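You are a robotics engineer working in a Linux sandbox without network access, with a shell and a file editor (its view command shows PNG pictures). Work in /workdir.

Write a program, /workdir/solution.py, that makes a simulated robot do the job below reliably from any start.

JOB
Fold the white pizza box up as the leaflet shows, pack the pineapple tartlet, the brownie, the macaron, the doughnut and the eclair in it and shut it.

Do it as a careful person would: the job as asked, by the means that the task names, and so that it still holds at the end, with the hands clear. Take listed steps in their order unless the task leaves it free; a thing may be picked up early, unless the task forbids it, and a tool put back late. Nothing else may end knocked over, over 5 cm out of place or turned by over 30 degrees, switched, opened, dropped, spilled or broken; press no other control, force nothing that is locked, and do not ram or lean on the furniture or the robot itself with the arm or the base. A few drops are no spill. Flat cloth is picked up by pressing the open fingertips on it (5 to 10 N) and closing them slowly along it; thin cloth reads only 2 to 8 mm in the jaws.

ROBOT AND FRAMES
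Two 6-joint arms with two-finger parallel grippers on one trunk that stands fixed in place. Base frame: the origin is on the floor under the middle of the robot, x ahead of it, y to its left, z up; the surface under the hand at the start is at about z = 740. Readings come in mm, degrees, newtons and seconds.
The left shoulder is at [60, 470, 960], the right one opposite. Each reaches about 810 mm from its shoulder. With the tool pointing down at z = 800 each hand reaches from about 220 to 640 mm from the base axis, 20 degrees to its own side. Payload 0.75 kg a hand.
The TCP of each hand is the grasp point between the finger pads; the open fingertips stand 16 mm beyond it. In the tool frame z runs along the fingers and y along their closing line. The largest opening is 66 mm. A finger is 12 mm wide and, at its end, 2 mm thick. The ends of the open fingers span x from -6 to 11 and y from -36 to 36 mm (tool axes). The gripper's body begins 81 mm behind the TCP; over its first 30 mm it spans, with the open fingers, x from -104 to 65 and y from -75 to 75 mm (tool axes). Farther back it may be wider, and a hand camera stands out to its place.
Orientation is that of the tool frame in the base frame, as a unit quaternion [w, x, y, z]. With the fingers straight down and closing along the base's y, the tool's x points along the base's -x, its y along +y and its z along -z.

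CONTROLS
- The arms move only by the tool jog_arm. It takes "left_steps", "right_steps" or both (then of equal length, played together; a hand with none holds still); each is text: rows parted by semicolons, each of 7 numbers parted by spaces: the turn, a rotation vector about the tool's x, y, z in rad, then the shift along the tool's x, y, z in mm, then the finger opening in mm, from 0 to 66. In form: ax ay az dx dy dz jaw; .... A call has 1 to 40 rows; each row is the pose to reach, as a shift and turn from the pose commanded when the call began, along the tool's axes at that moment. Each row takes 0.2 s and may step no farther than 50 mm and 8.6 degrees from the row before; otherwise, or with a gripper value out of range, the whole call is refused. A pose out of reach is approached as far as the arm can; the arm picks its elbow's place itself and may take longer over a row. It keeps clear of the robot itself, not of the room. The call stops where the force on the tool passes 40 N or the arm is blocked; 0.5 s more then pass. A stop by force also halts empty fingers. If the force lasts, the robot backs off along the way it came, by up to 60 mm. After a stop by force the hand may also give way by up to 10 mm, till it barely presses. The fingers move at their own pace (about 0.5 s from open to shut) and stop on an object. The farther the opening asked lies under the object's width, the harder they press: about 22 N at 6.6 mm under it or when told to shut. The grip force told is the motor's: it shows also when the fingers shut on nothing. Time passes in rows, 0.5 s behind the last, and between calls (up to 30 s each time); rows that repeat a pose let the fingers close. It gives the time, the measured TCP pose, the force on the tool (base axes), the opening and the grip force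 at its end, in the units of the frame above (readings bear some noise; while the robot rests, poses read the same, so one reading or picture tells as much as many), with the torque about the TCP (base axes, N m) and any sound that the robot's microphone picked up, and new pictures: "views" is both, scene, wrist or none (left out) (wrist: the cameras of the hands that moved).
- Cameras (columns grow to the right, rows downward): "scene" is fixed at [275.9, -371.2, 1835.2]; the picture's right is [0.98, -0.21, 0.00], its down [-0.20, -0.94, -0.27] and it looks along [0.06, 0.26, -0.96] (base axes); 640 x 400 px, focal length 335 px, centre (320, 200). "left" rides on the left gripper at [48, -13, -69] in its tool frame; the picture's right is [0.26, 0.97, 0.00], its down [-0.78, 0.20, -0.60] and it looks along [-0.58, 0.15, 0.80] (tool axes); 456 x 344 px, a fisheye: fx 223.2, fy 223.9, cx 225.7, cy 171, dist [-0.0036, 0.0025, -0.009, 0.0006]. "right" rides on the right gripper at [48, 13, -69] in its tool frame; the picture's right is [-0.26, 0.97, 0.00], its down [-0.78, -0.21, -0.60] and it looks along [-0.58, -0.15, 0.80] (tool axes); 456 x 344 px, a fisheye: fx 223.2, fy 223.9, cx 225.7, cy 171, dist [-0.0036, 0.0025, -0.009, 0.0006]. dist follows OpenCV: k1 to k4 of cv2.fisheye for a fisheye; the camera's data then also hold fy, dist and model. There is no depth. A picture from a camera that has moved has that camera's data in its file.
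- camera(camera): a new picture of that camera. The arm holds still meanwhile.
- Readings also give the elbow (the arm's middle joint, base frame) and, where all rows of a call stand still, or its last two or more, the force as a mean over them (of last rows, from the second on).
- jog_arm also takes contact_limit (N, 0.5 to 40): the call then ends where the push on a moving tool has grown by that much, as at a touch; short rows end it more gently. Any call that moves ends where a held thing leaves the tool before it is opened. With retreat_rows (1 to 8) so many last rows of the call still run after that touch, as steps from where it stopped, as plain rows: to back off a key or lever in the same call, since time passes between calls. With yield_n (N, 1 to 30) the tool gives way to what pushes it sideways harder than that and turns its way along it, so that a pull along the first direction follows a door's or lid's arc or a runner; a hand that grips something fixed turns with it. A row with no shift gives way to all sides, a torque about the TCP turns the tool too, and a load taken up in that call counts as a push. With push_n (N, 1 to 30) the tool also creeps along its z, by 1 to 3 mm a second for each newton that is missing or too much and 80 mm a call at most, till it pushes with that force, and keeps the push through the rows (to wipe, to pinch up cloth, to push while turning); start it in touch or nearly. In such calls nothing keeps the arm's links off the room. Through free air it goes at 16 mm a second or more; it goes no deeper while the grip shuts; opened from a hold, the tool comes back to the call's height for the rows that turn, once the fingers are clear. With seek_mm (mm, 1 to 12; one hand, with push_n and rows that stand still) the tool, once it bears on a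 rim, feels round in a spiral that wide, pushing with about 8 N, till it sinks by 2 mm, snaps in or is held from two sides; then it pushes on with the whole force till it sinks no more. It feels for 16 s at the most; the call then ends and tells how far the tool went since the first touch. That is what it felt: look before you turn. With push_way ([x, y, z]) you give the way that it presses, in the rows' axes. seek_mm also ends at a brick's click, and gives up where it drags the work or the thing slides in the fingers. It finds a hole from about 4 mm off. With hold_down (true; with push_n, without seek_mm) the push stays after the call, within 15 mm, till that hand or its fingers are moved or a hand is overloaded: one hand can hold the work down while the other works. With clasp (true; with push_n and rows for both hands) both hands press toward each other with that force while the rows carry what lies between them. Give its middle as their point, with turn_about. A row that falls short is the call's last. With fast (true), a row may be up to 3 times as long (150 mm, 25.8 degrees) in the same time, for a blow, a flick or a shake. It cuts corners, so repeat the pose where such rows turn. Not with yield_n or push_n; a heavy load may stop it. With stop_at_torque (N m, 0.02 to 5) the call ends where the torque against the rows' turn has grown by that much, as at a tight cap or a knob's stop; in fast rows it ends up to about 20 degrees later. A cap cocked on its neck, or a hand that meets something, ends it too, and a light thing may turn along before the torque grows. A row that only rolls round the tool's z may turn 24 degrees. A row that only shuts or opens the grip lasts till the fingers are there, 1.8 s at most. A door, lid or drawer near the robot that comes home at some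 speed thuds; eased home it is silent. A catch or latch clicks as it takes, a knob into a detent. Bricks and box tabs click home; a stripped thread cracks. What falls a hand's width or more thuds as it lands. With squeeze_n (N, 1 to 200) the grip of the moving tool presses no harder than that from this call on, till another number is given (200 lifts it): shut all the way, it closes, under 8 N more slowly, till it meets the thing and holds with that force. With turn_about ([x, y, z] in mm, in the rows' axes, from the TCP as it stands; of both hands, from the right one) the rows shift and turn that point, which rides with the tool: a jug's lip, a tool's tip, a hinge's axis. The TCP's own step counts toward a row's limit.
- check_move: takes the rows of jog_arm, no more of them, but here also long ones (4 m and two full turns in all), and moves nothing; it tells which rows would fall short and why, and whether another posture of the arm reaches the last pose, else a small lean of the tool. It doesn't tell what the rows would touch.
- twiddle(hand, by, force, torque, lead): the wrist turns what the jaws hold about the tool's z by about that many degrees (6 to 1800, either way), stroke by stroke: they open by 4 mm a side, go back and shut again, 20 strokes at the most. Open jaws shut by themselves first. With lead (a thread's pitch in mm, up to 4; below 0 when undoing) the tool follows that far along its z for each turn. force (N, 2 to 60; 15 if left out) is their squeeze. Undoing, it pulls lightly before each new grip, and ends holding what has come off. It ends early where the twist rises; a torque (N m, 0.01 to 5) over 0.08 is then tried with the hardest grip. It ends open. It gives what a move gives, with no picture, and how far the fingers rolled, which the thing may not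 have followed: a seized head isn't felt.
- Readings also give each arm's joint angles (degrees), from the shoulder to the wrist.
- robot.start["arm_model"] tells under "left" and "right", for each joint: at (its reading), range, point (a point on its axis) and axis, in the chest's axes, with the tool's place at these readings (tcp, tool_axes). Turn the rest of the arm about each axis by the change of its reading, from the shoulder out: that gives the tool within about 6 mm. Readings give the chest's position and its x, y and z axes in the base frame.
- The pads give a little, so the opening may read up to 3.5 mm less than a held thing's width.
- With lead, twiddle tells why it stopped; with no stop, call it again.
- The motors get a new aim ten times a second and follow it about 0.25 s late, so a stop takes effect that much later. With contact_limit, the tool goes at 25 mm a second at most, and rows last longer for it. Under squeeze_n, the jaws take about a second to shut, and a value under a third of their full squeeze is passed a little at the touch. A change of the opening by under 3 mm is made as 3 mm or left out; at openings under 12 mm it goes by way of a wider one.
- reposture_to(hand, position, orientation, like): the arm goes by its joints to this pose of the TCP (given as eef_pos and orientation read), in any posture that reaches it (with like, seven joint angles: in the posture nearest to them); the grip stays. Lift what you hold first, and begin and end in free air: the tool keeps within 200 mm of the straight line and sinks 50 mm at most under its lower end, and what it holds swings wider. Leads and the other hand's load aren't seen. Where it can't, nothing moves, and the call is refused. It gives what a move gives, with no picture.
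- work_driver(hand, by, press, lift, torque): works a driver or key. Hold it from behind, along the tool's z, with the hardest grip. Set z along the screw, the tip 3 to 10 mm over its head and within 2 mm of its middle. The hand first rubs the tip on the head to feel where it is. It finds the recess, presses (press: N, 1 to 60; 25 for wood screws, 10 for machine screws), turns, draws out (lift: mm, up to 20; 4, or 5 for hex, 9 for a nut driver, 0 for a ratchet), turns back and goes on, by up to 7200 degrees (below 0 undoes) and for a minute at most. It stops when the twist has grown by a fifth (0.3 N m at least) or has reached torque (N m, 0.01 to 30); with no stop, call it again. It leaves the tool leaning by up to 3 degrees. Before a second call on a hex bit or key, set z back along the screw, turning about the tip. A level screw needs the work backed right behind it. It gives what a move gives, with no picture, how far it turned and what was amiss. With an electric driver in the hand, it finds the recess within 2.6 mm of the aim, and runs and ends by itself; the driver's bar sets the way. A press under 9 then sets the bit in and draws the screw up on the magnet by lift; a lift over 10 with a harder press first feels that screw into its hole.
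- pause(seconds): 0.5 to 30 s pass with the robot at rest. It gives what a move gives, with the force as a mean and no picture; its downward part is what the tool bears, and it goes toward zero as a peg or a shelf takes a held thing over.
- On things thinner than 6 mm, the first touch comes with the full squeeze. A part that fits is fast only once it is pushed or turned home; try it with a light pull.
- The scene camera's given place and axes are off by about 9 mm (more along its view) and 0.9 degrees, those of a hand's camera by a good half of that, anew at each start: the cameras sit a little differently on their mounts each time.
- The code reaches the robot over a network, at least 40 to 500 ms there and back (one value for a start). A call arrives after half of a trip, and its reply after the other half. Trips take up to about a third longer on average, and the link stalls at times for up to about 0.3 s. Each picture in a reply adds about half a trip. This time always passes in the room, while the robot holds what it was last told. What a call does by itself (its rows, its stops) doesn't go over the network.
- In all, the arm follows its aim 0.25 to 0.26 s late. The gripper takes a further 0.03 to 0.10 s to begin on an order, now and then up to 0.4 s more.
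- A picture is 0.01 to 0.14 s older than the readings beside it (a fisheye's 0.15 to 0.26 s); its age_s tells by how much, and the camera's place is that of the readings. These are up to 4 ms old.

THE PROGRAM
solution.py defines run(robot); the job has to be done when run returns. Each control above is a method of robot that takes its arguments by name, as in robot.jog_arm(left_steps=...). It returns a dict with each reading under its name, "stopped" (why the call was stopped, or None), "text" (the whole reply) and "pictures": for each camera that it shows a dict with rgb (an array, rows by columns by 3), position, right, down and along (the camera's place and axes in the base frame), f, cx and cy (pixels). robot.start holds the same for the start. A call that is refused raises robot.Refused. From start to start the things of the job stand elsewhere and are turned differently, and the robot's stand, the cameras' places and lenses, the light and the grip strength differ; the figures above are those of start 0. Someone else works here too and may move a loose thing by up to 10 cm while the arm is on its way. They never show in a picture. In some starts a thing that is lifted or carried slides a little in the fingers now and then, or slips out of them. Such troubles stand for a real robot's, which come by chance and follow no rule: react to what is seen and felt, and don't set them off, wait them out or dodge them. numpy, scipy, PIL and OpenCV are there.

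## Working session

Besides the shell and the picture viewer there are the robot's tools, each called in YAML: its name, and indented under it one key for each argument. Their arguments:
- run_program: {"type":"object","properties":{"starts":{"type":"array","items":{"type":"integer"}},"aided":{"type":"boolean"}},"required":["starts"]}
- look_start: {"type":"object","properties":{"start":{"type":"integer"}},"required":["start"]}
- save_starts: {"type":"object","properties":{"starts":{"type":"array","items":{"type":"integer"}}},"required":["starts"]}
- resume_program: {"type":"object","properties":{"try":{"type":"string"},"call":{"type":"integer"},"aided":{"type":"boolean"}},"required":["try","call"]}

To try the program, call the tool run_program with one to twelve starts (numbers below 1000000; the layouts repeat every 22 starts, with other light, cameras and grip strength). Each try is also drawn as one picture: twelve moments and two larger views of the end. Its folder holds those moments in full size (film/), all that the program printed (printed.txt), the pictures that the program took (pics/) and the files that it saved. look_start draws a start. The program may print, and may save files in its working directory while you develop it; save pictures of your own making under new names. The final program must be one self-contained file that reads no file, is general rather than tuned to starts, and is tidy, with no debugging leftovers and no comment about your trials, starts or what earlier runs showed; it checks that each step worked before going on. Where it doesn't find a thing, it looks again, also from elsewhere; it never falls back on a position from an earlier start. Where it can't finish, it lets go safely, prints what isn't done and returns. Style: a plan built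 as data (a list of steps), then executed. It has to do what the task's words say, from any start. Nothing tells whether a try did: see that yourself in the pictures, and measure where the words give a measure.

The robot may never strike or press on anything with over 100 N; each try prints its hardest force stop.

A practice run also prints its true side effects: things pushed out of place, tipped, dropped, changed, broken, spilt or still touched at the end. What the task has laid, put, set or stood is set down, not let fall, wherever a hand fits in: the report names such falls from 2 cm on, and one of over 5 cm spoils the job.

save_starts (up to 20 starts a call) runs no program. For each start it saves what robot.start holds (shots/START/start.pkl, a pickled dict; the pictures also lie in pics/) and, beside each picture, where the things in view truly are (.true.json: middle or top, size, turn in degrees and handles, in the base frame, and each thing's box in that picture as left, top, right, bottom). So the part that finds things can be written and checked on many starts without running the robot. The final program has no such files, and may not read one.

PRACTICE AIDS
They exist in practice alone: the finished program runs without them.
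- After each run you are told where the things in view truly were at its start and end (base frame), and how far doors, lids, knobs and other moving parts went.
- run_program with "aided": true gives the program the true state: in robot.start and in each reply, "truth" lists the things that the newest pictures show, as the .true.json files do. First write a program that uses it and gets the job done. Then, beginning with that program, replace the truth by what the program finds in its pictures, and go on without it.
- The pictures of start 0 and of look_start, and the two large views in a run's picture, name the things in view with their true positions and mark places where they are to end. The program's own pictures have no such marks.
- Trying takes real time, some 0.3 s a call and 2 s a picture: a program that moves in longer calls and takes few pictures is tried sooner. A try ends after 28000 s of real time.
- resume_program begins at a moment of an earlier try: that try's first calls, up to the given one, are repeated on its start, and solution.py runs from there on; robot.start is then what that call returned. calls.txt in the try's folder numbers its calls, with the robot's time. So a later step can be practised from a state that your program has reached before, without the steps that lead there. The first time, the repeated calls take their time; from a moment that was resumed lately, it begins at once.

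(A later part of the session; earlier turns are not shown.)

```bash
cd /workdir && for f in arm hand dbg common; do echo "#### $f"; cat src/$f.py; done
```

```text
#### arm
STIFF=np.array([2.7,4.6,4.6,1.8,6.,1.])
def gravity2(side,q):
    p,R,pts,ax=fk(side,q,True)
    ms=[(0.8,pts[1]+(pts[2]-pts[1])*.68),(0.79,pts[2]+(pts[3]-pts[2])*.37),(0.42,pts[3]-(pts[3]-pts[2])*.17),(0.115,pts[3]+R[:,2]*47),(0.75,pts[3]+R[:,2]*110)]
    return sum(ax[1]@np.cross((c-pts[1])/1000,[0,0,-9.81*m]) for m,c in ms)
def play(side,q):
    g=gravity2(side,q)
    return np.array([0,.13+.16*g,.17,0,.08,0]),np.array([.13,.67+.06*g,.37,.14,.22,.17])
class Trouble(Exception): pass
class Stopped(Trouble): pass
class Way:
    """A waypoint: a fingertip's place, the tool's axes, the opening, which tip (0 between both, or +-1), a force to exert."""
    def __init__(s,at,R,jaw=0.,finger=0,force=(0,0,0),speed=120.,rest=0,free=False,pinch=False):
        s.pinch=pinch; s.at=np.array(at,float); s.R=R; s.jaw=jaw; s.finger=finger; s.force=np.array(force,float); s.speed=speed; s.rest=rest; s.free=free
    def but(s,**kw):
        w=Way(s.at,s.R); w.__dict__.update(s.__dict__); w.rest=0; w.free=False; w.__dict__.update({k:np.array(v,float) if k in ('at','force') else v for k,v in kw.items()}); return w
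    def plus(s,d,**kw): return s.but(at=s.at+d,**kw)
    def tip(s): return np.array([3.,s.finger*(s.jaw/2+.5),15.6])
    def tcp(s): return s.at-s.R@s.tip()
def blend(a,b,t):
    mix=lambda u,v:u+(v-u)*t
    return Way(mix(a.at,b.at),a.R@rotmat(rotvec(a.R.T@b.R)*t),mix(a.jaw,b.jaw),mix(a.finger,b.finger),mix(a.force,b.force),pinch=b.pinch)
class Arm:
    def __init__(s,side,world,o):
        s.side=side; s.world=world; s.read(o); s.cmd=s.q.copy(); s.aim=s.q.copy(); s.goal=s.q.copy(); s.dir=np.zeros(6); s.jaw=s.width; s.force=np.zeros(3); s.finger=0; s.pinch=False
    def read(s,o):
        s.width=o[s.side+'_width']; s.felt=np.array(o[s.side+'_ft_force']); s.grip=o[s.side+'_finger_force']
        s.q=joint_readings(s.side,o)
    def halt(s):
        s.cmd,s.aim,s.goal=s.q.copy(),s.q.copy(),s.q.copy(); s.force=np.zeros(3)
    def way(s,q=None,finger=None):
        p,R=s.world.tool(s.side,s.goal if q is None else q); w=Way(p,R,s.jaw if q is None else s.width,s.finger if finger is None else finger,s.force,pinch=s.pinch); w.at=p+R@w.tip(); return w
    def here(s,finger=None): return s.way(s.q,finger)
    def joints(s,w,near=None):
        q=s.world.solve(s.side,w.tcp(),w.R,near)
        if q is None or q[2]<27 or q[4]<12 or np.any(q<LIM[:,0]+2) or np.any(q>LIM[:,1]-2): raise Trouble(f'{s.side} hand cannot reach {np.round(w.at)} {q}')
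        return q
    def leg(s,a,qa,b,n):
        """n steps from a to b as (joints, joints with the force's share, opening)."""
        out=[]; q=qa; qb=s.joints(b) if b.free else None
        for k in range(1,n+1):
            w=blend(a,b,k/n); q=qa+(qb-qa)*k/n if b.free else s.joints(w,q)
            p,R=fk(s.side,q); wrench=np.r_[w.force/1000,np.cross(R@w.tip(),w.force)/1000]
            out.append((q,q+jac(s.side,q).T@wrench/STIFF,w.jaw,w.pinch))
        return out
    def count(s,a,qa,b):
        n=max(np.linalg.norm(b.at-a.at)/(b.speed*.2),np.degrees(np.linalg.norm(rotvec(a.R.T@b.R)))/6.5,np.linalg.norm(b.force-a.force)/2,abs(b.jaw-a.jaw)/25,1)
        n=int(np.ceil(n))
        while True:
            poses=[fk(s.side,q) for q in [qa]+[x[0] for x in s.leg(a,qa,b,n)]]
            worst=max(max(np.linalg.norm(p1-p0)/26,np.degrees(np.linalg.norm(rotvec(R0.T@R1)))/6.6) for (p0,R0),(p1,R1) in zip(poses,poses[1:]))
            if worst<=1: return n
            n=int(np.ceil(n*worst))
    def rows(s,steps):
        p0,R0=fk(s.side,s.cmd); out=[]; pl,Rl=p0,R0
        for goal,aim,jaw,pinch in steps:
            d=aim-s.aim; s.dir=np.where(np.abs(d)>0.02,np.sign(d),s.dir); s.aim,s.goal,s.jaw,s.pinch=aim,goal,jaw,pinch
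            middle,half=play(s.side,goal); want=aim-middle+half*s.dir; p,R=fk(s.side,want)
            over=max(np.linalg.norm(p-pl)/48,np.degrees(np.linalg.norm(rotvec(Rl.T@R)))/8.3,1)
            s.cmd=s.cmd+(want-s.cmd)/over; pl,Rl=fk(s.side,s.cmd)
            out.append([*rotvec(R0.T@Rl),*(R0.T@(pl-p0)),0. if pinch else min(max(jaw,0),66)])
        return '; '.join(' '.join('%.5f'%x for x in r) for r in out)
class Rig:
    def __init__(s,robot):
        s.robot=robot; s.world=World(); s.last=robot.start; s.arm={k:Arm(k,s.world,robot.start) for k in ('left','right')}
    def got(s,o):
        s.last=o
        for a in s.arm.values(): a.read(o)
        if o['stopped']: print('STOP',o['stopped'])
        return o
    def sync(s,side):
        a=s.arm[side]; p,R=fk(side,a.q); s.got(s.robot.reposture_to(hand=side,position=[float(x) for x in p],orientation=matq(R)))
        a.cmd=ik(side,p,R,a.q); a.aim=a.q.copy(); a.goal=a.q.copy()
    def move(s,views='none',left=None,right=None,**options):
        paths={k:v if isinstance(v,list) else [v] for k,v in (('left',left),('right',right)) if v is not None}
        steps={k:[] for k in paths}; now={k:(s.arm[k].way(),s.arm[k].goal) for k in paths}
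        for i in range(max(map(len,paths.values()))):
            nxt={k:v[i] if i<len(v) and v[i] is not None else now[k][0].but() for k,v in paths.items()}
            n=max(s.arm[k].count(*now[k],nxt[k]) for k in paths); rest=max(w.rest for w in nxt.values())
            for k in paths:
                leg=s.arm[k].leg(*now[k],nxt[k],n); steps[k]+=leg+leg[-1:]*rest; now[k]=(nxt[k],leg[-1][0])
        total=len(steps[k])
        for k in paths: s.arm[k].force=now[k][0].force; s.arm[k].finger=now[k][0].finger
        for i in range(0,total,40):
            rows={k+'_steps':s.arm[k].rows(v[i:i+40]) for k,v in steps.items()}
            o=s.got(s.robot.jog_arm(views=views if i+40>=total else 'none',**rows,**options))
            if o['stopped'] or 'out of reach' in o['text']:
                for k in paths: s.arm[k].halt()
                raise Stopped(o['stopped'] or 'a row fell short')
        return o
    def at(s,u,v,z): return np.r_[s.world.pose[:2],TABLE]+rz(s.world.pose[2])@[u,v,z]
    def local(s,p): return rz(-s.world.pose[2])@(p-np.r_[s.world.pose[:2],TABLE])
    @property
    def axes(s): return rz(s.world.pose[2])
    def shots(s,*names):
        out=[]
        for n in names:
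            o=s.robot.camera(camera=n); out.append((n,Cam(o['pictures'][n]),s.arm[n].q.copy() if n in s.arm else None))
            if 'truth' in o: s.truth=o['truth']
        return out
def aimed(heading,tilt,roll=0.):
    """Tool axes: fingers tilted from straight down toward the heading; at roll 0 the small camera is on the underside."""
    return rz(heading)@ry(-tilt)@DOWN@rz(roll)
#### hand
from scipy.spatial import ConvexHull
from functools import lru_cache
def block(x,y,z): return np.array([(a,b,c) for a in x for b in y for c in z],float)
class Solid:
    """A convex body: its faces, and points along its edges."""
    def __init__(s,corners,step=6.):
        h=ConvexHull(corners); s.faces=np.unique(h.equations.round(5),axis=0)
        on=np.abs(corners@s.faces[:,:3].T+s.faces[:,3])<.02
        s.points=np.vstack([np.linspace(corners[i],corners[j],2+int(np.linalg.norm(corners[i]-corners[j])/step))
                            for i in h.vertices for j in h.vertices if i<j and (on[i]&on[j]).sum()>1])
        s.middle=corners.mean(0); s.size=np.linalg.norm(corners-s.middle,axis=1).max()
def gap(A,B,far=40.):
    """The least distance between two lists of (solid, rotation, shift), with the pair's numbers."""
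    best=(far,None,None)
    for i,a in enumerate(A):
        for j,b in enumerate(B):
            if np.linalg.norm(a[1]@a[0].middle+a[2]-b[1]@b[0].middle-b[2])>a[0].size+b[0].size+best[0]: continue
            for (s,R,t),(s2,R2,t2) in ((a,b),(b,a)):
                d=(((s.points@R.T+t-t2)@R2)@s2.faces[:,:3].T+s2.faces[:,3]).max(1).min()
                if d<best[0]: best=(d,i,j)
    return best
FINGER=np.vstack([block((-1.8,7.8),(0,2.4),(15.6,)),block((-22,20),(5.5,27),(-42,)),block((-22,20),(8,38),(-81,))])
FINGERS=[Solid(FINGER,3.),Solid(FINGER*[1,-1,1],3.)]
PALM=[Solid(block((-28,28),(-75,75),(-112,-81))),Solid(block((-34,34),(-34,34),(-225,-112)),12.),Solid(block((-112,-30),(-23,23),(-140,-96))),Solid(block((28,65),(-28,28),(-100,-60)))]
FOREARM=Solid(block((0,300),(-32,32),(-30,30)),12.)
PARTS=['finger+','finger-','rail','wrist','mount','camera','forearm']
def hand_solids(p,R,jaw): return [(f,R,p+R[:,1]*s*jaw/2) for f,s in zip(FINGERS,(1,-1))]+[(s,R,p) for s in PALM]
def arm_solids(world,side,q,jaw):
    c=world.x[world.PART[side]]; p,R,pts,ax=fk(side,q+c[:6],True); x=unit(pts[3]-pts[2])
    return hand_solids(p+c[6:9],R,jaw)+[(FOREARM,np.array([x,ax[2],np.cross(x,ax[2])]).T,pts[2]+c[6:9])]
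SLABS={n:Solid(np.vstack([p['poly']+[0,0,z] for z in (-CARD/2,CARD/2)]),4.) for n,p in PANELS.items()}
def box_solids(pose,angles,names=NAMES):
    F=frames(pose,angles); return [(SLABS[n],*F[n]) for n in names]
PLATFORM=[(Solid(block((-100,170),(-610,610),(790,833)),10.),np.eye(3),np.zeros(3))]
#### dbg
import pickle,os
np.set_printoptions(precision=1,suppress=True,linewidth=170)
TN={'right side':'sideN','left side':'sideF','right front ear':'fearN','left front ear':'fearF','right back ear':'bearN','left back ear':'bearF','front wall':'front','wall top':'top','inner wall':'inner','back wall':'back','right lid wing':'wingN','left lid wing':'wingF'}
def true_state(o):
    T=o.get('truth') or []
    if isinstance(T,dict): T=T['things']
    out={}
    for t in T:
        n=t['name'].replace('white pizza box','').strip()
        if n=='': out['pose']=[*t['centre'],(t['yaw']%360)-180,t.get('tilt')]
        elif 'now' in t: out[TN.get(n,n)]=t['now']
    return out
def say(rig,tag='',arms='lr',frame=None):
    o=rig.last; T=true_state(o); f=frame or (lambda p:p)
    T=' '.join(f'{k}={v}' for k,v in T.items() if k=='pose' or abs(v)>1.5)
    print(tag,'t',o['t'],*[f"| {k[0]} {f(a.here().at)} off {f(a.here().at)-f(a.way().at)} Fz {a.felt[2]} w {a.width}" for k,a in rig.arm.items() if k[0] in arms],T,*[l for l in o['text'].split('\n') if 'sound' in l.lower() or 'click' in l or 'heard' in l])
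import glob
class Counted:
    def __init__(s,robot,n=0): s.robot=robot; s.n=n
    def __getattr__(s,k):
        v=getattr(s.robot,k)
        if k in ('start','Refused'): return v
        def call(**kw):
            o=v(**kw); s.n+=1; return o
        return call
def save(rig,tag=''):
    d={k:v for k,v in rig.__dict__.items() if k not in ('robot','last','truth')}
    pickle.dump(dict(x=rig.world.x,P=rig.world.P,arms={k:{n:v for n,v in a.__dict__.items() if n!='world'} for k,a in rig.arm.items()},notes=getattr(rig,'notes',{})),open(f'st{rig.robot.n}.pkl','wb'))
    print('saved',rig.robot.n,tag)
def restore(rig,d):
    rig.world.x,rig.world.P=d['x'],d['P']; rig.notes=d.get('notes',{})
    for k,v in d['arms'].items(): rig.arm[k].__dict__.update(v)
def resumed(robot,run,call):
    path=glob.glob(f'/workdir/runs/{run:03d}_*')[0]+f'/st{call}.pkl'
    rig=Rig(Counted(robot,call)); restore(rig,pickle.load(open(path,'rb'))); rig.got(robot.start); return rig
def clearance(rig,ways):
    """ways: side -> Way. Prints the gaps between the hands and to the platform."""
    S={k:arm_solids(rig.world,k,rig.arm[k].joints(w),w.jaw) for k,w in ways.items()}
    out=[(k,round(d),PARTS[i]) for k in S for d,i,j in [gap(S[k],PLATFORM)] if i is not None]
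    if len(S)==2:
        d,i,j=gap(S['left'],S['right'])
        if i is not None: out.append((round(d),PARTS[i],PARTS[j]))
    return out
_got=Rig.got
def _logged(s,o):
    _got(s,o)
    if 'short' in o['text']: print('TEXT',[l for l in o['text'].split('\n') if 'short' in l],[k for k in o if not k.startswith(('left','right'))])
    with open('log.txt','a') as f:
        for k,a in s.arm.items(): f.write(' '.join(map(str,[o['t'],int(k=='left'),*a.q,*a.cmd,*a.felt,*o[k+'_torque']]))+'\n')
    return o
Rig.got=_logged

def tell(rig,tag,arms='r',names=None):
    o=rig.last; T=true_state(o); out=[str(tag),'t%.0f'%o['t']]
    for k,a in rig.arm.items():
        if k[0] in arms:
            h,g=a.here(),a.way(); out.append(f"|{k[0]} {rig.local(h.at)} off {rig.axes.T@(h.at-g.at)} w {a.width}/{a.jaw:.1f} g {a.grip} F {a.felt}")
    out+=[f'{k}={v}' for k,v in T.items() if (k=='pose' or (abs(v)>1.5 if names is None else k in names))]
    print(*out,*[l[:150] for l in o['text'].split('\n') if 'sound' in l.lower() or 'click' in l or 'heard' in l])
def cheat(rig,pose=True):
    T=true_state(rig.last); W=rig.world
    if pose and 'pose' in T: W.x[36:39]=T['pose'][0],T['pose'][1],T['pose'][3]
    for k,v in T.items():
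        if k in HINGES: W.expect(2.,**{k:v})
#### common
def reaching(side,p,roll=0.):
    d=p-shoulder(side); return aimed(np.degrees(np.arctan2(d[1],d[0])),np.clip((np.hypot(*d[:2])-440)/5,0,50),roll)
def drag(rig,goal,spots,N=8):
    W=rig.world; p0=W.pose; at=lambda pose,k:np.r_[pose[:2],TABLE+CARD]+rz(pose[2])@[*spots[k],0]
    way=lambda pose,k,**kw:Way(at(pose,k),reaching(k,at(pose,k)),14,**kw)
    rig.move(**{k:[way(p0,k).plus([0,0,25],free=True),way(p0,k,speed=40),way(p0,k,force=(0,0,-N),rest=1)] for k in spots}); tell(rig,'pressed','lr')
    paths={}
    for k in spots:
        d=unit(at(goal,k)-at(p0,k)); paths[k]=[way(p0+(goal-p0)*t,k,force=np.array([0,0,-N])+d*N*.6,speed=50) for t in np.linspace(.1,1,10)]
    rig.move(**paths); tell(rig,'dragged','lr')
    rig.move(**{k:[rig.arm[k].here().but(force=(0,0,0)),rig.arm[k].here().plus([0,0,70],force=(0,0,0),jaw=66,rest=2)] for k in spots},views='wrist'); tell(rig,'up','lr')
    W.x[36:39]=goal; W.loosen(12,3,0)
    glance(rig)
def glance(rig,skip=()):
    o=rig.last; shots=[(k,Cam(p),rig.arm[k].q if k in rig.arm else None) for k,p in o['pictures'].items()]
    pickle.dump(dict(x=rig.world.x,P=rig.world.P,shots=[(k,dict(o['pictures'][k]),q) for k,c,q in shots],truth=true_state(o),skip=skip),open(f'see{rig.robot.n}.pkl','wb'))
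    f=rig.world.see(shots,skip); T=true_state(o)
    print('seen',rig.world.pose,*[f"{k}={v:.0f}~{rig.world.spread(k):.0f}({T.get(k,'?')})" for k,v in rig.world.angles.items() if abs(v)>2 and (abs(v-T.get(k,v))>2.5 or rig.world.spread(k)>3)],f and (len(f['marks']['weight']),round(float(f['share']),2)),T.get('pose'))
    return f
def sin(a): return np.sin(np.radians(a))
def cos(a): return np.cos(np.radians(a))
def against(rig,name,angles,spot,R,jaw=0.,finger=0,face=-1,off=0.,push=0.,**kw):
    """The way that lays a fingertip on a spot of a panel's face (-1 the outer one), when the hinges stand at these angles."""
    A,t=frames(rig.world.pose,{**rig.world.angles,**angles})[name]; w=Way(A@[*spot,0]+t,R,jaw,finger,**kw)
    P=np.vstack([f.points@R.T+p for (f,_,p),k in zip(hand_solids(w.tcp(),R,jaw),(1,-1)) if finger!=-k]); P=(P-t)@A
    poly=PANELS[name]['poly']; inside=np.ones(len(P),bool)
    for a,b in zip(poly,np.roll(poly,-1,0)):
        m=unit([a[1]-b[1],b[0]-a[0],0]); inside&=(P-a)@m*np.sign(m@(a-poly.mean(0)))<1
    w.at+=A[:,2]*face*(CARD/2+off-(face*P[inside,2]).min()); w.force=w.force-A[:,2]*face*push
    return w
def tilted(side,p,wish=(0,0),spin=0.,most=578.):
    """Tool axes for a fingertip at p: the fingers point along wish (their level part) as far as the arm's reach allows."""
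    d=np.array(wish,float); out=unit((p-shoulder(side))[:2])
    for _ in range(90):
        z=np.r_[d,-np.sqrt(max(1-d@d,.01))]
        if np.linalg.norm(p-z*215.4-shoulder(side))<most: break
        d=d+.01*out
    return rotmat(np.cross([0,0,-1.],z)/np.sinc(np.arccos(-z[2])/np.pi))@aimed(spin,0)
```

```bash
cd /workdir && for f in fold front e15 e16 e17 e3; do echo "#### $f"; cat src/$f.py; done; cat build.sh; cat dry.py
```

```text
#### fold
WALL=51.2
def sprung(angle): return max(0.,.6*angle-8.5)
def raise_side(rig,name,side='right',v=-40):
    W,arm=rig.world,rig.arm[side]; s=1 if name=='sideF' else -1
    def pin(lean,jaw,inward=0.,down=19.,**kw):
        return Way(rig.at(s*(101.6-inset),v,CARD+1.8*max(0,sin(lean))),rig.axes@ry(-s*lean)@rx(max(s,0)*8)@aimed(0,0,-90),jaw,s,rig.axes@[-s*inward,0,-down],**kw)
    for stroke in range(8):
        angle=W.angles[name]; inset=10. if angle<15 else 5.; wide=min(66,inset+WALL*cos(angle)+12)
        rig.move(**{side:pin(-3,wide,down=0).plus([0,0,20],rest=2,free=stroke==0)},views='wrist'); glance(rig)
        angle=W.angles[name]; span=inset+WALL*cos(angle)
        if angle>64: break
        lean=0
        try:
            rig.move(**{side:[pin(-3,wide,down=0).plus([0,0,5]),pin(-3,wide,down=0,speed=25),pin(-3,wide)]})
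            path=[pin(-3,span-1,5,pinch=True,rest=3)] if angle<32 else [pin(-3,span,3),pin(0,14,3,speed=20),pin(2,4,3,pinch=True,rest=2)]
            rig.move(**{side:path},squeeze_n=12 if angle<15 else 20); tell(rig,'pinch')
            leans=np.r_[-2.5,-2,-1.5,-.5,1:23:2.5] if angle<3 else np.linspace(2,50,13)
            for part in np.array_split(leans,2):
                rig.move(**{side:[pin(x,arm.width-1,10,pinch=True) for x in part]}); lean=part[-1]; tell(rig,lean)
        except Stopped: pass
        held=arm.width; rest=max(angle,sprung(lean+(80 if held<12 else angle+6))); wide=min(66,inset+WALL*cos(rest)+14)
        rig.move(**{side:[pin(lean,min(66,held+20),down=14),pin(lean*.6,wide,down=8),pin(5,wide,down=0).plus([0,0,4])]},squeeze_n=200); tell(rig,'open %.0f'%rest)
        W.loosen(10,1.5,0); W.expect(20,**{name:rest})
    else: raise Trouble('a side wall would not stay up')
    rig.move(**{side:arm.way().plus([0,0,60])})
def holding(rig,side,u,v,spin,wish=(0,0)):
    p=rig.at(u,v,CARD+1); return Way(p,tilted(side,p,wish,spin),0)
def hold(rig,side,spot,N=16):
    rig.move(**{side:[spot.plus([0,0,90],free=True),spot.plus([0,0,8]),spot.but(speed=40),spot.but(force=(0,0,-N))]})
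def let_go(rig,side,up=90):
    w=rig.arm[side].way().but(force=(0,0,0)); rig.move(**{side:[w,w.plus([0,0,up])]})
def ear_ways(rig,name,side,top=150):
    s=1 if name[-1]=='F' else -1; e=1 if name[0]=='f' else -1; wall='side'+name[-1]; W=rig.world; start=W.angles[name]; lean=W.angles[wall]
    spot=(s*(101.6+31),e*(103.3+38)); tilt,out={'fearF':(38,0),'fearN':(20,0),'bearF':(20,8),'bearN':(15,0)}[name]
    R=rig.axes@ry(s*out)@aimed(-e*90,tilt,-e*90)
    def way(a,flex=1.,**kw): return against(rig,name,{name:a,wall:lean+flex*np.interp(a,[0,40,100,150],[2,7,5,-4])},spot,R,**kw)
    rest=sprung(top)+3
    return ([way(start,0,off=12).plus([0,0,50],free=True),way(start,0,off=12,speed=80)],[way(a,push=1.5,speed=60) for a in np.linspace(start,top,13)],
            [way(a,0,off=o) for a,o in zip(np.linspace(top,rest,5)[1:],(0,2,5,10))]+[way(rest,0,off=10).plus([0,0,50])])
def fold_ear(rig,name,side,top=150):
    W=rig.world; come,push,leave=ear_ways(rig,name,side,top)
    rig.move(**{side:come[0].but(free=True,rest=2)},views='wrist'); W.loosen(4,1,0); glance(rig)
    come,push,leave=ear_ways(rig,name,side,top)
    rig.move(**{side:come+push[:6]}); tell(rig,name,'lr')
    rig.move(**{side:push[6:]}); tell(rig,'top','lr')
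    leave[-1].rest=2; rig.move(**{side:leave},views='wrist'); W.loosen(3,1,0); W.expect(8,**{name:sprung(top)-5,'side'+name[-1]:76}); glance(rig); tell(rig,'left','')
def press_side(rig,name,side,v,top,seconds=0,force=2):
    W=rig.world; s=1 if name=='sideF' else -1; start=W.angles[name]
    R=rig.axes@(rx(10)@aimed(0,0,90) if side=='right' else aimed(-90,42 if s>0 else 20,-90)); outer=int(np.sign(s*rig.axes[:,0]@R[:,1]))*(side=='right')
    way=lambda a,**kw:against(rig,name,{name:a},(s*139,v),R,45*abs(outer),outer,**kw)
    rig.move(**{side:[way(start-8,off=5).plus([0,0,45],free=True),way(start-8,off=5,speed=80)]+
        [way(a,push=min(force,(a-start)*.1),speed=60) for a in np.linspace(start,top,2+int((top-start)/8))]}); tell(rig,'top',side[0])
    if seconds: rig.got(rig.robot.pause(seconds=seconds)); tell(rig,'held',side[0])
    rest=84; rig.move(**{side:[way(a) for a in np.linspace(top,rest,2+int((top-rest)/15))[1:]]+[way(rest-8,off=3),way(rest-8,off=3).plus([0,0,45],rest=2)]},views='wrist')
    W.loosen(3,1,0); W.expect(5,**{name:rest}); glance(rig); tell(rig,'off','')
#### front
def pinch_lift(rig,side,at,heading,length,angle,lean_to,tilt=0,roll=-90,inset=8.,first=False):
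    arm=rig.arm[side]; finger=-np.sign(roll)
    def pin(lean,jaw,inward=0.,down=19.,**kw):
        A=rig.axes@rz(heading)
        return Way(rig.at(*at,CARD+1.8*max(0,sin(lean)))-A[:,0]*inset,A@ry(-lean)@rx(tilt)@aimed(0,0,roll),jaw,finger,A@[-inward,0,-down],**kw)
    span=inset+length*cos(angle); wide=min(66,span+12)
    if first: rig.move(**{side:pin(-3,wide,down=0).plus([0,0,30],rest=2,free=True)},views='wrist'); glance(rig)
    rig.move(**{side:[pin(-3,wide,down=0).plus([0,0,5]),pin(-3,wide,down=0,speed=25),pin(-3,wide)]})
    rig.move(**{side:pin(-3,span-1,5,pinch=True,rest=3)},squeeze_n=12); tell(rig,'pinch',side[0])
    leans=np.r_[-2.5,-2,-1.5,-.5,1:lean_to:2.5,lean_to] if angle<3 else np.linspace(2,lean_to,13)
    for part in np.array_split(leans,2):
        rig.move(**{side:[pin(x,arm.width-1,10,pinch=True) for x in part]}); tell(rig,part[-1],side[0])
    rig.move(**{side:[pin(lean_to,min(66,arm.width+20),down=14),pin(lean_to*.6,wide,down=8),pin(5,wide,down=0).plus([0,0,4]),pin(0,wide,down=0).plus([0,0,30],rest=2)]},squeeze_n=200,views='wrist')
def slide_box(rig,side,spot,goal):
    d=np.r_[goal-rig.world.pose[:2],0]; w=spot.but(force=(0,0,-12))
    rig.move(**{side:[w,w.but(force=w.force+unit(d)*8),w.plus(d,force=w.force+unit(d)*8,speed=50),w.plus(d,rest=1)]})
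    rig.world.x[36:38]=goal; rig.world.loosen(5,2,0)
def raise_front(rig):
    W=rig.world; R=rig.axes@aimed(-90,35,-90); a=W.angles['inner']; lower=int(-np.sign(R[2,1]))
    def way(th,curl=1.,**kw):
        first=min(16,(48.7*sin(a)-2)/sin(49))*cos(49-a); depth=np.interp(th,[0,8,28],[first,first+2,22])
        return against(rig,'inner',dict(front=th,top=min(9,.6*th)*curl,inner=a+min(22-a,th)*curl),(0,213.1-depth),R,34,lower,**kw)
    return way
def roll_way(rig,th,roll,off=0.,close=0.,**kw):
    angles=dict(front=th,top=min(roll/2,90),inner=roll/2); F=frames(rig.world.pose,angles)
    place=lambda n,v:rig.local(F[n][0]@[0,v,-CARD/2]+F[n][1])
    a,b=place('inner',199),place('front',106.6+np.interp(roll,[60,90,135,180],[35,30,25,19]))+[0,off,0]
    tilt=np.clip(np.degrees(np.arctan2(a[2]-b[2],b[1]-a[1])),6,50); R=rig.axes@ry(-np.interp(roll,[90,150],[0,12]))@aimed(-90,tilt,-90)
    return against(rig,'inner',angles,(0,199),R,max(0,min(52,np.linalg.norm(a-b)-2)-close),int(np.sign((rig.axes.T@R[:,1])@[0,-1,1])),**kw)
#### e15
def run(robot):
    rig=resumed(robot,37,62); W=rig.world; W.expect(3,sideN=69)
    rig.move(right=[rig.arm['right'].way().plus([0,0,70]),Way([480,-230,860],aimed(0,0,90),45,free=True)])
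    hold(rig,'left',holding(rig,'left',0,80,-60,(.2,-.45)))
    for n in ('sideF','sideN'): press_side(rig,n,'right',-80,145,30,5); save(rig,n)
    for n in ('bearN','bearF'): fold_ear(rig,n,'right',160); save(rig,n)
    let_go(rig,'left'); rig.move(left=Way([330,130,860],aimed(-90,20,-90),0,free=True))
    hold(rig,'right',holding(rig,'right',0,-45,60,(.1,.25)))
    for n in 'NF': fold_ear(rig,'fear'+n,'left',160); press_side(rig,'side'+n,'left',88,93); save(rig,n)
#### e16
def run(robot):
    rig=resumed(robot,40,105); W=rig.world; N=('front','top','inner','fearN','fearF','sideN','sideF')
    way=raise_front(rig); hold(rig,'right',holding(rig,'right',0,-45,90,(0,.5)),20)
    w=way(0,off=3); z=w.R[:,2]
    rig.move(left=[w.plus(-z*45+[0,0,10],free=True),w.plus(-z*22),w.but(speed=40)]); tell(rig,'under','l',N)
    for part in np.array_split(np.linspace(0,88,17),3):
        rig.move(left=[way(x,push=1,speed=60) for x in part]); tell(rig,part[-1],'l',N)
    rig.move(left=[way(x,c,off=o) for x,c,o in ((75,.7,0),(60,.4,2),(45,0,5))]+[way(42,0,off=5).plus(-z*40,rest=2)],views='wrist'); tell(rig,'rest','l',N)
    save(rig)
    w=roll_way(rig,42,10,off=10); z=w.R[:,2]
    rig.move(left=[w.plus([0,45,30]),w.plus([0,25,0]),w.but(speed=60)]); tell(rig,'ready','l',N)
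    for part in ([(55,20),(70,28),(85,32)],[(90,40),(90,50),(90,60)],[(90,70),(90,80),(90,90)],[(90,100),(90,110),(90,120)],[(90,130),(90,140),(90,150)],[(90,160),(90,170),(90,180)]):
        rig.move(left=[roll_way(rig,*x,speed=50) for x in part],views='wrist' if part[-1][1]%60==0 else 'none'); tell(rig,part[-1],'l',N)
    save(rig)
    rig.move(left=rig.arm['left'].way().but(pinch=True,rest=4),squeeze_n=200); tell(rig,'pinch','l',N)
    rig.move(left=rig.arm['left'].way().but(pinch=False,jaw=40,rest=3),views='wrist'); tell(rig,'open','l',N); save(rig)
#### e17
def run(robot):
    rig=resumed(robot,32,55); W=rig.world; side='right'; arm=rig.arm[side]; s=-1; v=-60; name='sideN'; Lw=51.2; N=('sideN','fearN','bearN')
    def push(th,d=12,P=0.,A=0.,out=0.,D=0.,**kw):
        lean=-3; along=np.array([-cos(th),sin(th)]); normal=np.array([sin(th),cos(th)])
        pad=min(90+lean-5.6,180); down=np.array([cos(max(pad,th)),-sin(max(pad,th))])
        p=Lw*along-1.4*normal+d*down+[-out,1.4]; f=P*normal-A*along
        return Way(rig.at(s*(101.6-p[0]),v,max(p[1],0)+.8),rig.axes@ry(-s*lean)@rx(10)@aimed(0,0,90),50,s,rig.axes@[-s*f[0],0,f[1]-D],**kw)
    th=76
    for top,wait in ((143,0),(143,20)):
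        rig.move(right=[push(x,P=min((x-th)*.2,3)) for x in np.r_[np.arange(th,top,6),top]],views='wrist'); tell(rig,'want %.0f'%top,'r',N)
        if wait: rig.got(rig.robot.pause(seconds=wait)); tell(rig,'held','r',N)
        rig.move(right=[push(x,out=o) for x,o in zip(np.linspace(top,72,8)[1:],(0,0,0,0,3,6,10))],views='wrist'); tell(rig,'off','',N)
        th=true_state(rig.last)[name]
    save(rig)
    for x in (th-8,th-16,th-25):
        rig.move(right=[push(x,out=50-3)]); tell(rig,'back %.0f'%x,'',N)
        rig.move(right=[push(th,out=20)]); tell(rig,'free','',N)
    for top in (95,110):
        rig.move(right=[push(x,P=1) for x in np.r_[np.arange(70,top,6),top]]); tell(rig,'want %.0f'%top,'',N)
        rig.move(right=[push(80,out=3),push(70,out=10)]); tell(rig,'off','',N)
#### e3
def run(robot):
    rig=Rig(robot); W=rig.world; L,R=rig.arm['left'],rig.arm['right']
    T=true_state(robot.start); print(T); W.x[36:39]=T['pose'][0],T['pose'][1],T['pose'][3]
    for k in ('left','right'):
        print(W.see_fingers(k,Cam(robot.start['pictures'][k]),rig.arm[k].width),W.x[W.PART[k]])
    for k in rig.arm: rig.sync(k)
    c=np.r_[W.pose[:2],0]
    looks=[((-70,190,850),-50,25,0,66,(-70,-260,850),40,10,0,66),
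           ((30,160,830),-60,30,80,40,(40,-170,830),60,25,-80,40),
           ((-60,130,820),-40,10,-30,66,(-60,-190,820),50,5,20,66)]
    for a,h,t,r,j,a2,h2,t2,r2,j2 in looks:
        o=rig.move(views='wrist',left=Way(c+a,aimed(h,t,r),j,free=True,rest=2),right=Way(c+a2,aimed(h2,t2,r2),j2,free=True,rest=2))
        for k in rig.arm:
            cam=Cam(o['pictures'][k]); a=rig.arm[k]; f=W.see_fingers(k,cam,a.width)
            cams,ms=W.see([(k,cam,a.q)],(24,14,8,4,3)); print(k,f,len(ms[0]['weight']),ms[0]['weight'].mean(),W.x[W.PART[k]],W.pose)
    print(np.sqrt(np.diag(W.P)))
    say(rig); print(o.keys()); save(rig,'s1'); print(os.getcwd(),os.listdir('.'),os.path.exists('/workdir/dev.py'))
#!/bin/bash
cd /workdir/src; cat kin.py cam.py box.py fit.py world.py arm.py hand.py dbg.py "$@" > /workdir/solution.py
"""Runs solution.py on ideal arms without pictures and prints the least gaps."""
import sys,pickle,numpy as np,os,traceback
os.makedirs('/tmp/dry',exist_ok=True); os.chdir('/tmp/dry')
g={'__name__':'dry'}; exec(compile(open('/workdir/solution.py').read(),'solution.py','exec'),g)
globals().update({k:v for k,v in g.items() if not k.startswith('__')})
LIMIT=float(sys.argv[1]) if len(sys.argv)>1 else 12
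class Dry:
    class Refused(Exception): pass
    def __init__(s): s.start=pickle.load(open('/workdir/shots/10/start.pkl','rb')); s.t=0; s.rig=None; s.calls=0; s.pics=0
    def reply(s):
        o=dict(s.start,t=s.t,stopped=None,text='',pictures={})
        for k,a in s.rig.arm.items():
            o[k+'_joint angles']=list(np.insert(a.goal,2,0)); o[k+'_eef_pos']=list(fk(k,a.goal)[0]); o[k+'_width']=max(a.jaw,0)
        return o
    def jog_arm(s,views='none',**kw):
        s.calls+=1; n=max(len(kw[k].split(';')) for k in kw if k.endswith('_steps')); s.t+=n*.2+.8; s.pics+=views!='none'; return s.reply()
    def camera(s,camera): return dict(s.reply(),pictures={camera:s.start['pictures'][camera]})
    def __getattr__(s,k): return lambda **kw:s.reply()
robot=Dry(); _init=Rig.__init__
def init(s,r): _init(s,r); robot.rig=s
Rig.__init__=init
_resumed=g['resumed']
def resumed2(r,run,call):
    import glob
    rig=Rig(Counted(r,call)); restore(rig,pickle.load(open(glob.glob(f'/workdir/runs/{run:03d}_*')[0]+f'/st{call}.pkl','rb'))); rig.got(r.reply()); return rig
g['resumed']=resumed2
for n in ('tell','save','cheat'): g[n]=lambda *a,**k:None
def glance(rig,*a,**k):
    W=rig.world; i=np.arange(W.BOX.start,W.BOX.stop); W.P[i,:]=0; W.P[:,i]=0; W.P[i,i]=1; return dict(share=1.)
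g['glance']=glance
_rows=Arm.rows; log={}
def rows(s,steps): log[s.side]=steps; return _rows(s,steps)
Arm.rows=rows
_jog=Dry.jog_arm
def jog(s,**kw):
    rig=s.rig; W=rig.world; worst={}; n=max(len(v) for v in log.values())
    box=box_solids(W.pose,{**W.angles,**getattr(rig,'assumed',{})})
    for i in list(range(0,n,2))+[n-1]:
        S={k:arm_solids(W,k,*((log[k][i][0],log[k][i][2]) if k in log else (a.goal,a.jaw))) for k,a in rig.arm.items()}
        def note(key,d,what):
            if d<LIMIT and (key not in worst or d<worst[key][0]): worst[key]=(round(float(d)),what,f'{i}/{n}')
        for k in log:
            aim=arm_solids(W,k,log[k][i][1],log[k][i][2])
            d,a,b=gap(aim,PLATFORM,30); note(k+' platform-18',d-18 if a is not None else 99,a is not None and PARTS[a])
            note(k+' table',min((x.points@R.T+t)[:,2].min() for x,R,t in S[k][2:])-TABLE,'')
            d,a,b=gap(S[k][2:],box,LIMIT); note(k+' body',d,a is not None and PARTS[a+2]+'/'+NAMES[b])
            if len(sys.argv)>2:
                for j,nm in enumerate(NAMES):
                    d,a,b=gap(S[k][:2],box[j:j+1],4)
                    if a is not None: note(k+' '+nm,d,PARTS[a])
            q=ik(k,*fk(k,log[k][i][1]),log[k][i][1]); note(k+' q3aim-16',q[2]-16 if q is not None else -99,''); note(k+' q5aim',min(q[4]-5,126-q[4]+8) if q is not None else -99,'')
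        d,a,b=gap(S['left'],S['right'],LIMIT+15); note('hands-15',d-15,a is not None and PARTS[a]+'/'+PARTS[b])
    f=[x for x in traceback.extract_stack() if x.filename=='solution.py' and x.name not in ('move','call')]
    if worst: print(s.calls,f[-1].name,f[-1].lineno,*[f'| {k} {v[0]} {v[1]} {v[2]}' for k,v in worst.items()])
    log.clear(); return _jog(s,**kw)
Dry.jog_arm=jog
g['run'](robot); print('time',round(robot.t),'calls',robot.calls,'pics',robot.pics)
```

resume_program:
  try: "037_start10"
  call: 62
  aided: true

```text
start 10: the program ran to its end; ended at 307 s after 31 calls; force stops 0; side effects: sweets box is still touched; picture: runs/043_start10/film.png
truly, at the start (base frame, mm): white pizza box middle [426.0, -47.0, 741.0], turned 176.0 degrees; pineapple tartlet middle [353.0, 271.0, 756.0], turned -76.0 degrees; white pizza box inside top [426.0, -49.0, 743.0], turned 176.0 degrees; brownie middle [329.0, 370.0, 755.0], turned -64.0 degrees; macaron middle [433.0, 284.0, 756.0], turned -76.0 degrees; doughnut middle [508.0, 310.0, 754.0], turned -76.0 degrees; eclair middle [449.0, 397.0, 755.0], turned -68.0 degrees; white pizza box right side middle [299.0, -37.0, 741.0], turned to 0.0 degrees (shut 90.0, open 0.0); white pizza box right front ear middle [310.0, 95.0, 741.0], turned to -0.0 degrees (shut 90.0, open 0.0); white pizza box front wall middle [436.0, 85.0, 741.0], turned to -0.0 degrees (shut 90.0, open 0.0); white pizza box wall top middle [439.0, 113.0, 741.0], turned to -0.0 degrees (shut 90.0, open 0.0); white pizza box right back ear middle [289.0, -169.0, 741.0], turned to 0.0 degrees (shut 90.0, open 0.0); white pizza box inner wall middle [441.0, 142.0, 741.0], turned to 0.0 degrees (shut 90.0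, open 0.0); baking tray middle [417.0, 338.0, 746.0], turned -76.0 degrees; white pizza box back wall middle [416.0, -179.0, 741.0], turned to -0.0 degrees (shut 90.0, open 0.0); white pizza box left side middle [553.0, -57.0, 741.0], turned to 0.0 degrees (shut 90.0, open 0.0)
truly, at the end (base frame, mm): white pizza box middle [412.0, -100.0, 741.0], turned -171.0 degrees; pineapple tartlet middle [353.0, 271.0, 756.0], turned -76.0 degrees; white pizza box inside top [412.0, -101.0, 743.0], turned -171.0 degrees; brownie middle [329.0, 370.0, 755.0], turned -64.0 degrees; macaron middle [433.0, 284.0, 756.0], turned -76.0 degrees; doughnut middle [508.0, 310.0, 754.0], turned -76.0 degrees; eclair middle [449.0, 397.0, 755.0], turned -68.0 degrees; white pizza box left front ear middle [472.0, 20.0, 772.0], turned to 78.4 degrees (shut 90.0, open 0.0); white pizza box back wall middle [432.0, -230.0, 741.0], turned to 0.1 degrees (shut 90.0, open 0.0); white pizza box left back ear middle [506.0, -195.0, 771.0], turned to 79.7 degrees (shut 90.0, open 0.0); white pizza box right side middle [309.0, -115.0, 767.0], turned to 85.3 degrees (shut 90.0, open 0.0); white pizza box left side middle [516.0, -83.0, 767.0], turned to 80.0 degrees (shut 90.0, open 0.0); white pizza box right back ear middle [332.0, -245.0, 767.0], turned to 5.6 degrees (shut 90.0, open 0.0); white pizza box front wall middle [391.0, 31.0, 741.0], turned to -0.0 degrees (shut 90.0, open 0.0); white pizza box right front ear middle [321.0, -4.0, 769.0], turned to 80.4 degrees (shut 90.0, open 0.0); white pizza box wall top middle [387.0, 60.0, 742.0], turned to 0.3 degrees (shut 90.0, open 0.0)
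truly, parts that move: white pizza box right side turns from 90 (shut) to 0 (open) degrees: 0 at the start, 0 to 142.6 on the way, 85.3 at the end; white pizza box right front ear turns from 90 (shut) to 0 (open) degrees: -0 at the start, -18.1 to 158.3 on the way, 80.4 at the end; white pizza box front wall turns from 90 (shut) to 0 (open) degrees: -0 at the start, -0 to 1.2 on the way, -0 at the end; white pizza box wall top turns from 90 (shut) to 0 (open) degrees: -0 at the start, -0 to 0.3 on the way, 0.3 at the end; white pizza box right back ear turns from 90 (shut) to 0 (open) degrees: 0 at the start, -18.1 to 17.9 on the way, 5.6 at the end; white pizza box inner wall turns from 90 (shut) to 0 (open) degrees: 0 at the start, 0 to 0 on the way, -0 at the end; white pizza box back wall turns from 90 (shut) to 0 (open) degrees: -0 at the start, -5.1 to 0.1 on the way, 0.1 at the end; white pizza box left side turns from 90 (shut) to 0 (open) degrees: 0 at the start, 0 to 134.5 on the way, 80 at the end
741.0, 9.0, 0]
fearN t282 |l [-75.8 126.8  34.4] off [-3.4  0.8 -0.2] w 0.0/0.0 g 26.0 F [-9.4 11.7  3. ] |r [ -0.2 -44.3   4.1] off [ 0.4 -0.1  0.3] w 0.0/0.0 g 25.7 F [ 3.9  2.9 19.4] pose=[412.0, -99.0, 741.0, 9.0, 0] fearN=58.5 bearF=79.7 sideN=92.3 sideF=73.6 bearN=5.6
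top t284 |l [-91.7  72.3  36.3] off [-0.8  2.5  0.2] w 0.0/0.0 g 25.5 F [-5.7 13.4  2.6] |r [ -0.2 -44.4   4.2] off [ 0.4 -0.2  0.4] w 0.0/0.0 g 25.7 F [ 3.4  2.8 18.9] pose=[412.0, -99.0, 741.0, 9.0, 0] fearN=158.3 sideN=74.3 bearF=79.7 sideF=73.6 bearN=5.6
seen [ 417.1 -100.6    8.7] sideN=77~1(73.9) bearN=94~3(5.6) sideF=77~1(73.6) bearF=74~6(79.7) (85, 0.68) [412.0, -99.0, 741.0, 9.0, 0]
left t286 pose=[412.0, -99.0, 741.0, 9.0, 0] fearN=80.5 bearF=79.7 sideF=73.6 sideN=73.9 bearN=5.6
top t289 |l [-110.5   88.7   41.5] off [1.1 0.7 2.1] w 0.0/0.0 g 25.6 F [-7.4 10.5  2.7] pose=[412.0, -99.0, 741.0, 9.0, 0] fearN=80.5 sideN=92.0 bearF=79.7 sideF=73.6 bearN=5.6
seen [ 418.  -102.1    8.8] sideN=80~1(85.3) bearN=94~2(5.6) sideF=77~1(73.6) bearF=74~6(79.7) (110, 0.72) [412.0, -99.0, 741.0, 9.0, 0]
off t291 pose=[412.0, -99.0, 741.0, 9.0, 0] fearN=80.5 bearF=79.7 sideN=85.3 sideF=73.6 bearN=5.6
saved 87 N
seen [ 417.9 -100.1    8.7] sideN=80~1(85.3) bearN=94~2(5.6) sideF=77~1(73.6) bearF=74~5(79.7) (63, 0.75) [412.0, -99.0, 741.0, 9.0, 0]
fearF t298 |l [ 73.4 123.8  38.7] off [0.8 0.8 2.7] w 0.0/0.0 g 25.6 F [-9.5  9.6  4.1] |r [  0.4 -45.3   4.1] off [ 0.2 -0.3  0.4] w 0.0/0.0 g 25.5 F [ 2.4  2.6 18. ] pose=[412.0, -99.0, 741.0, 9.0, 0] fearF=63.1 bearF=79.7 sideF=85.0 sideN=85.3 bearN=5.6
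top t300 |l [92.4 72.2 36.8] off [-0.4  2.6  0.3] w 0.0/0.0 g 25.5 F [-14.7  10.7   3.5] |r [  0.4 -45.3   4.1] off [ 0.2 -0.3  0.4] w 0.0/0.0 g 26.4 F [ 2.9  2.3 17.5] pose=[412.0, -99.0, 741.0, 9.0, 0] fearF=155.6 sideF=68.9 bearF=79.7 sideN=85.3 bearN=5.6
seen [ 418.  -100.5    8.6] sideN=80~1(85.3) bearN=93~2(5.6) sideF=73~1(68.9) bearF=70~3(79.7) (81, 0.75) [412.0, -99.0, 741.0, 9.0, 0]
left t302 pose=[412.0, -99.0, 741.0, 9.0, 0] fearF=78.4 bearF=79.7 sideN=85.3 sideF=68.9 bearN=5.6
top t306 |l [109.5  88.9  38.2] off [ 0.2  0.9 -1. ] w 0.0/0.0 g 25.8 F [ 18.7 -11.1  -8.5] pose=[412.0, -100.0, 741.0, 9.0, 0] fearF=78.4 bearF=79.7 sideF=92.0 sideN=85.3 bearN=5.6
seen [418.4 -99.7   8.6] sideN=80~1(85.3) bearN=93~2(5.6) bearF=72~3(79.7) (68, 0.74) [412.0, -100.0, 741.0, 9.0, 0]
off t307 pose=[412.0, -100.0, 741.0, 9.0, 0] fearF=78.4 bearF=79.7 sideN=85.3 sideF=80.0 bearN=5.6 fearN=80.4
saved 93 F
```

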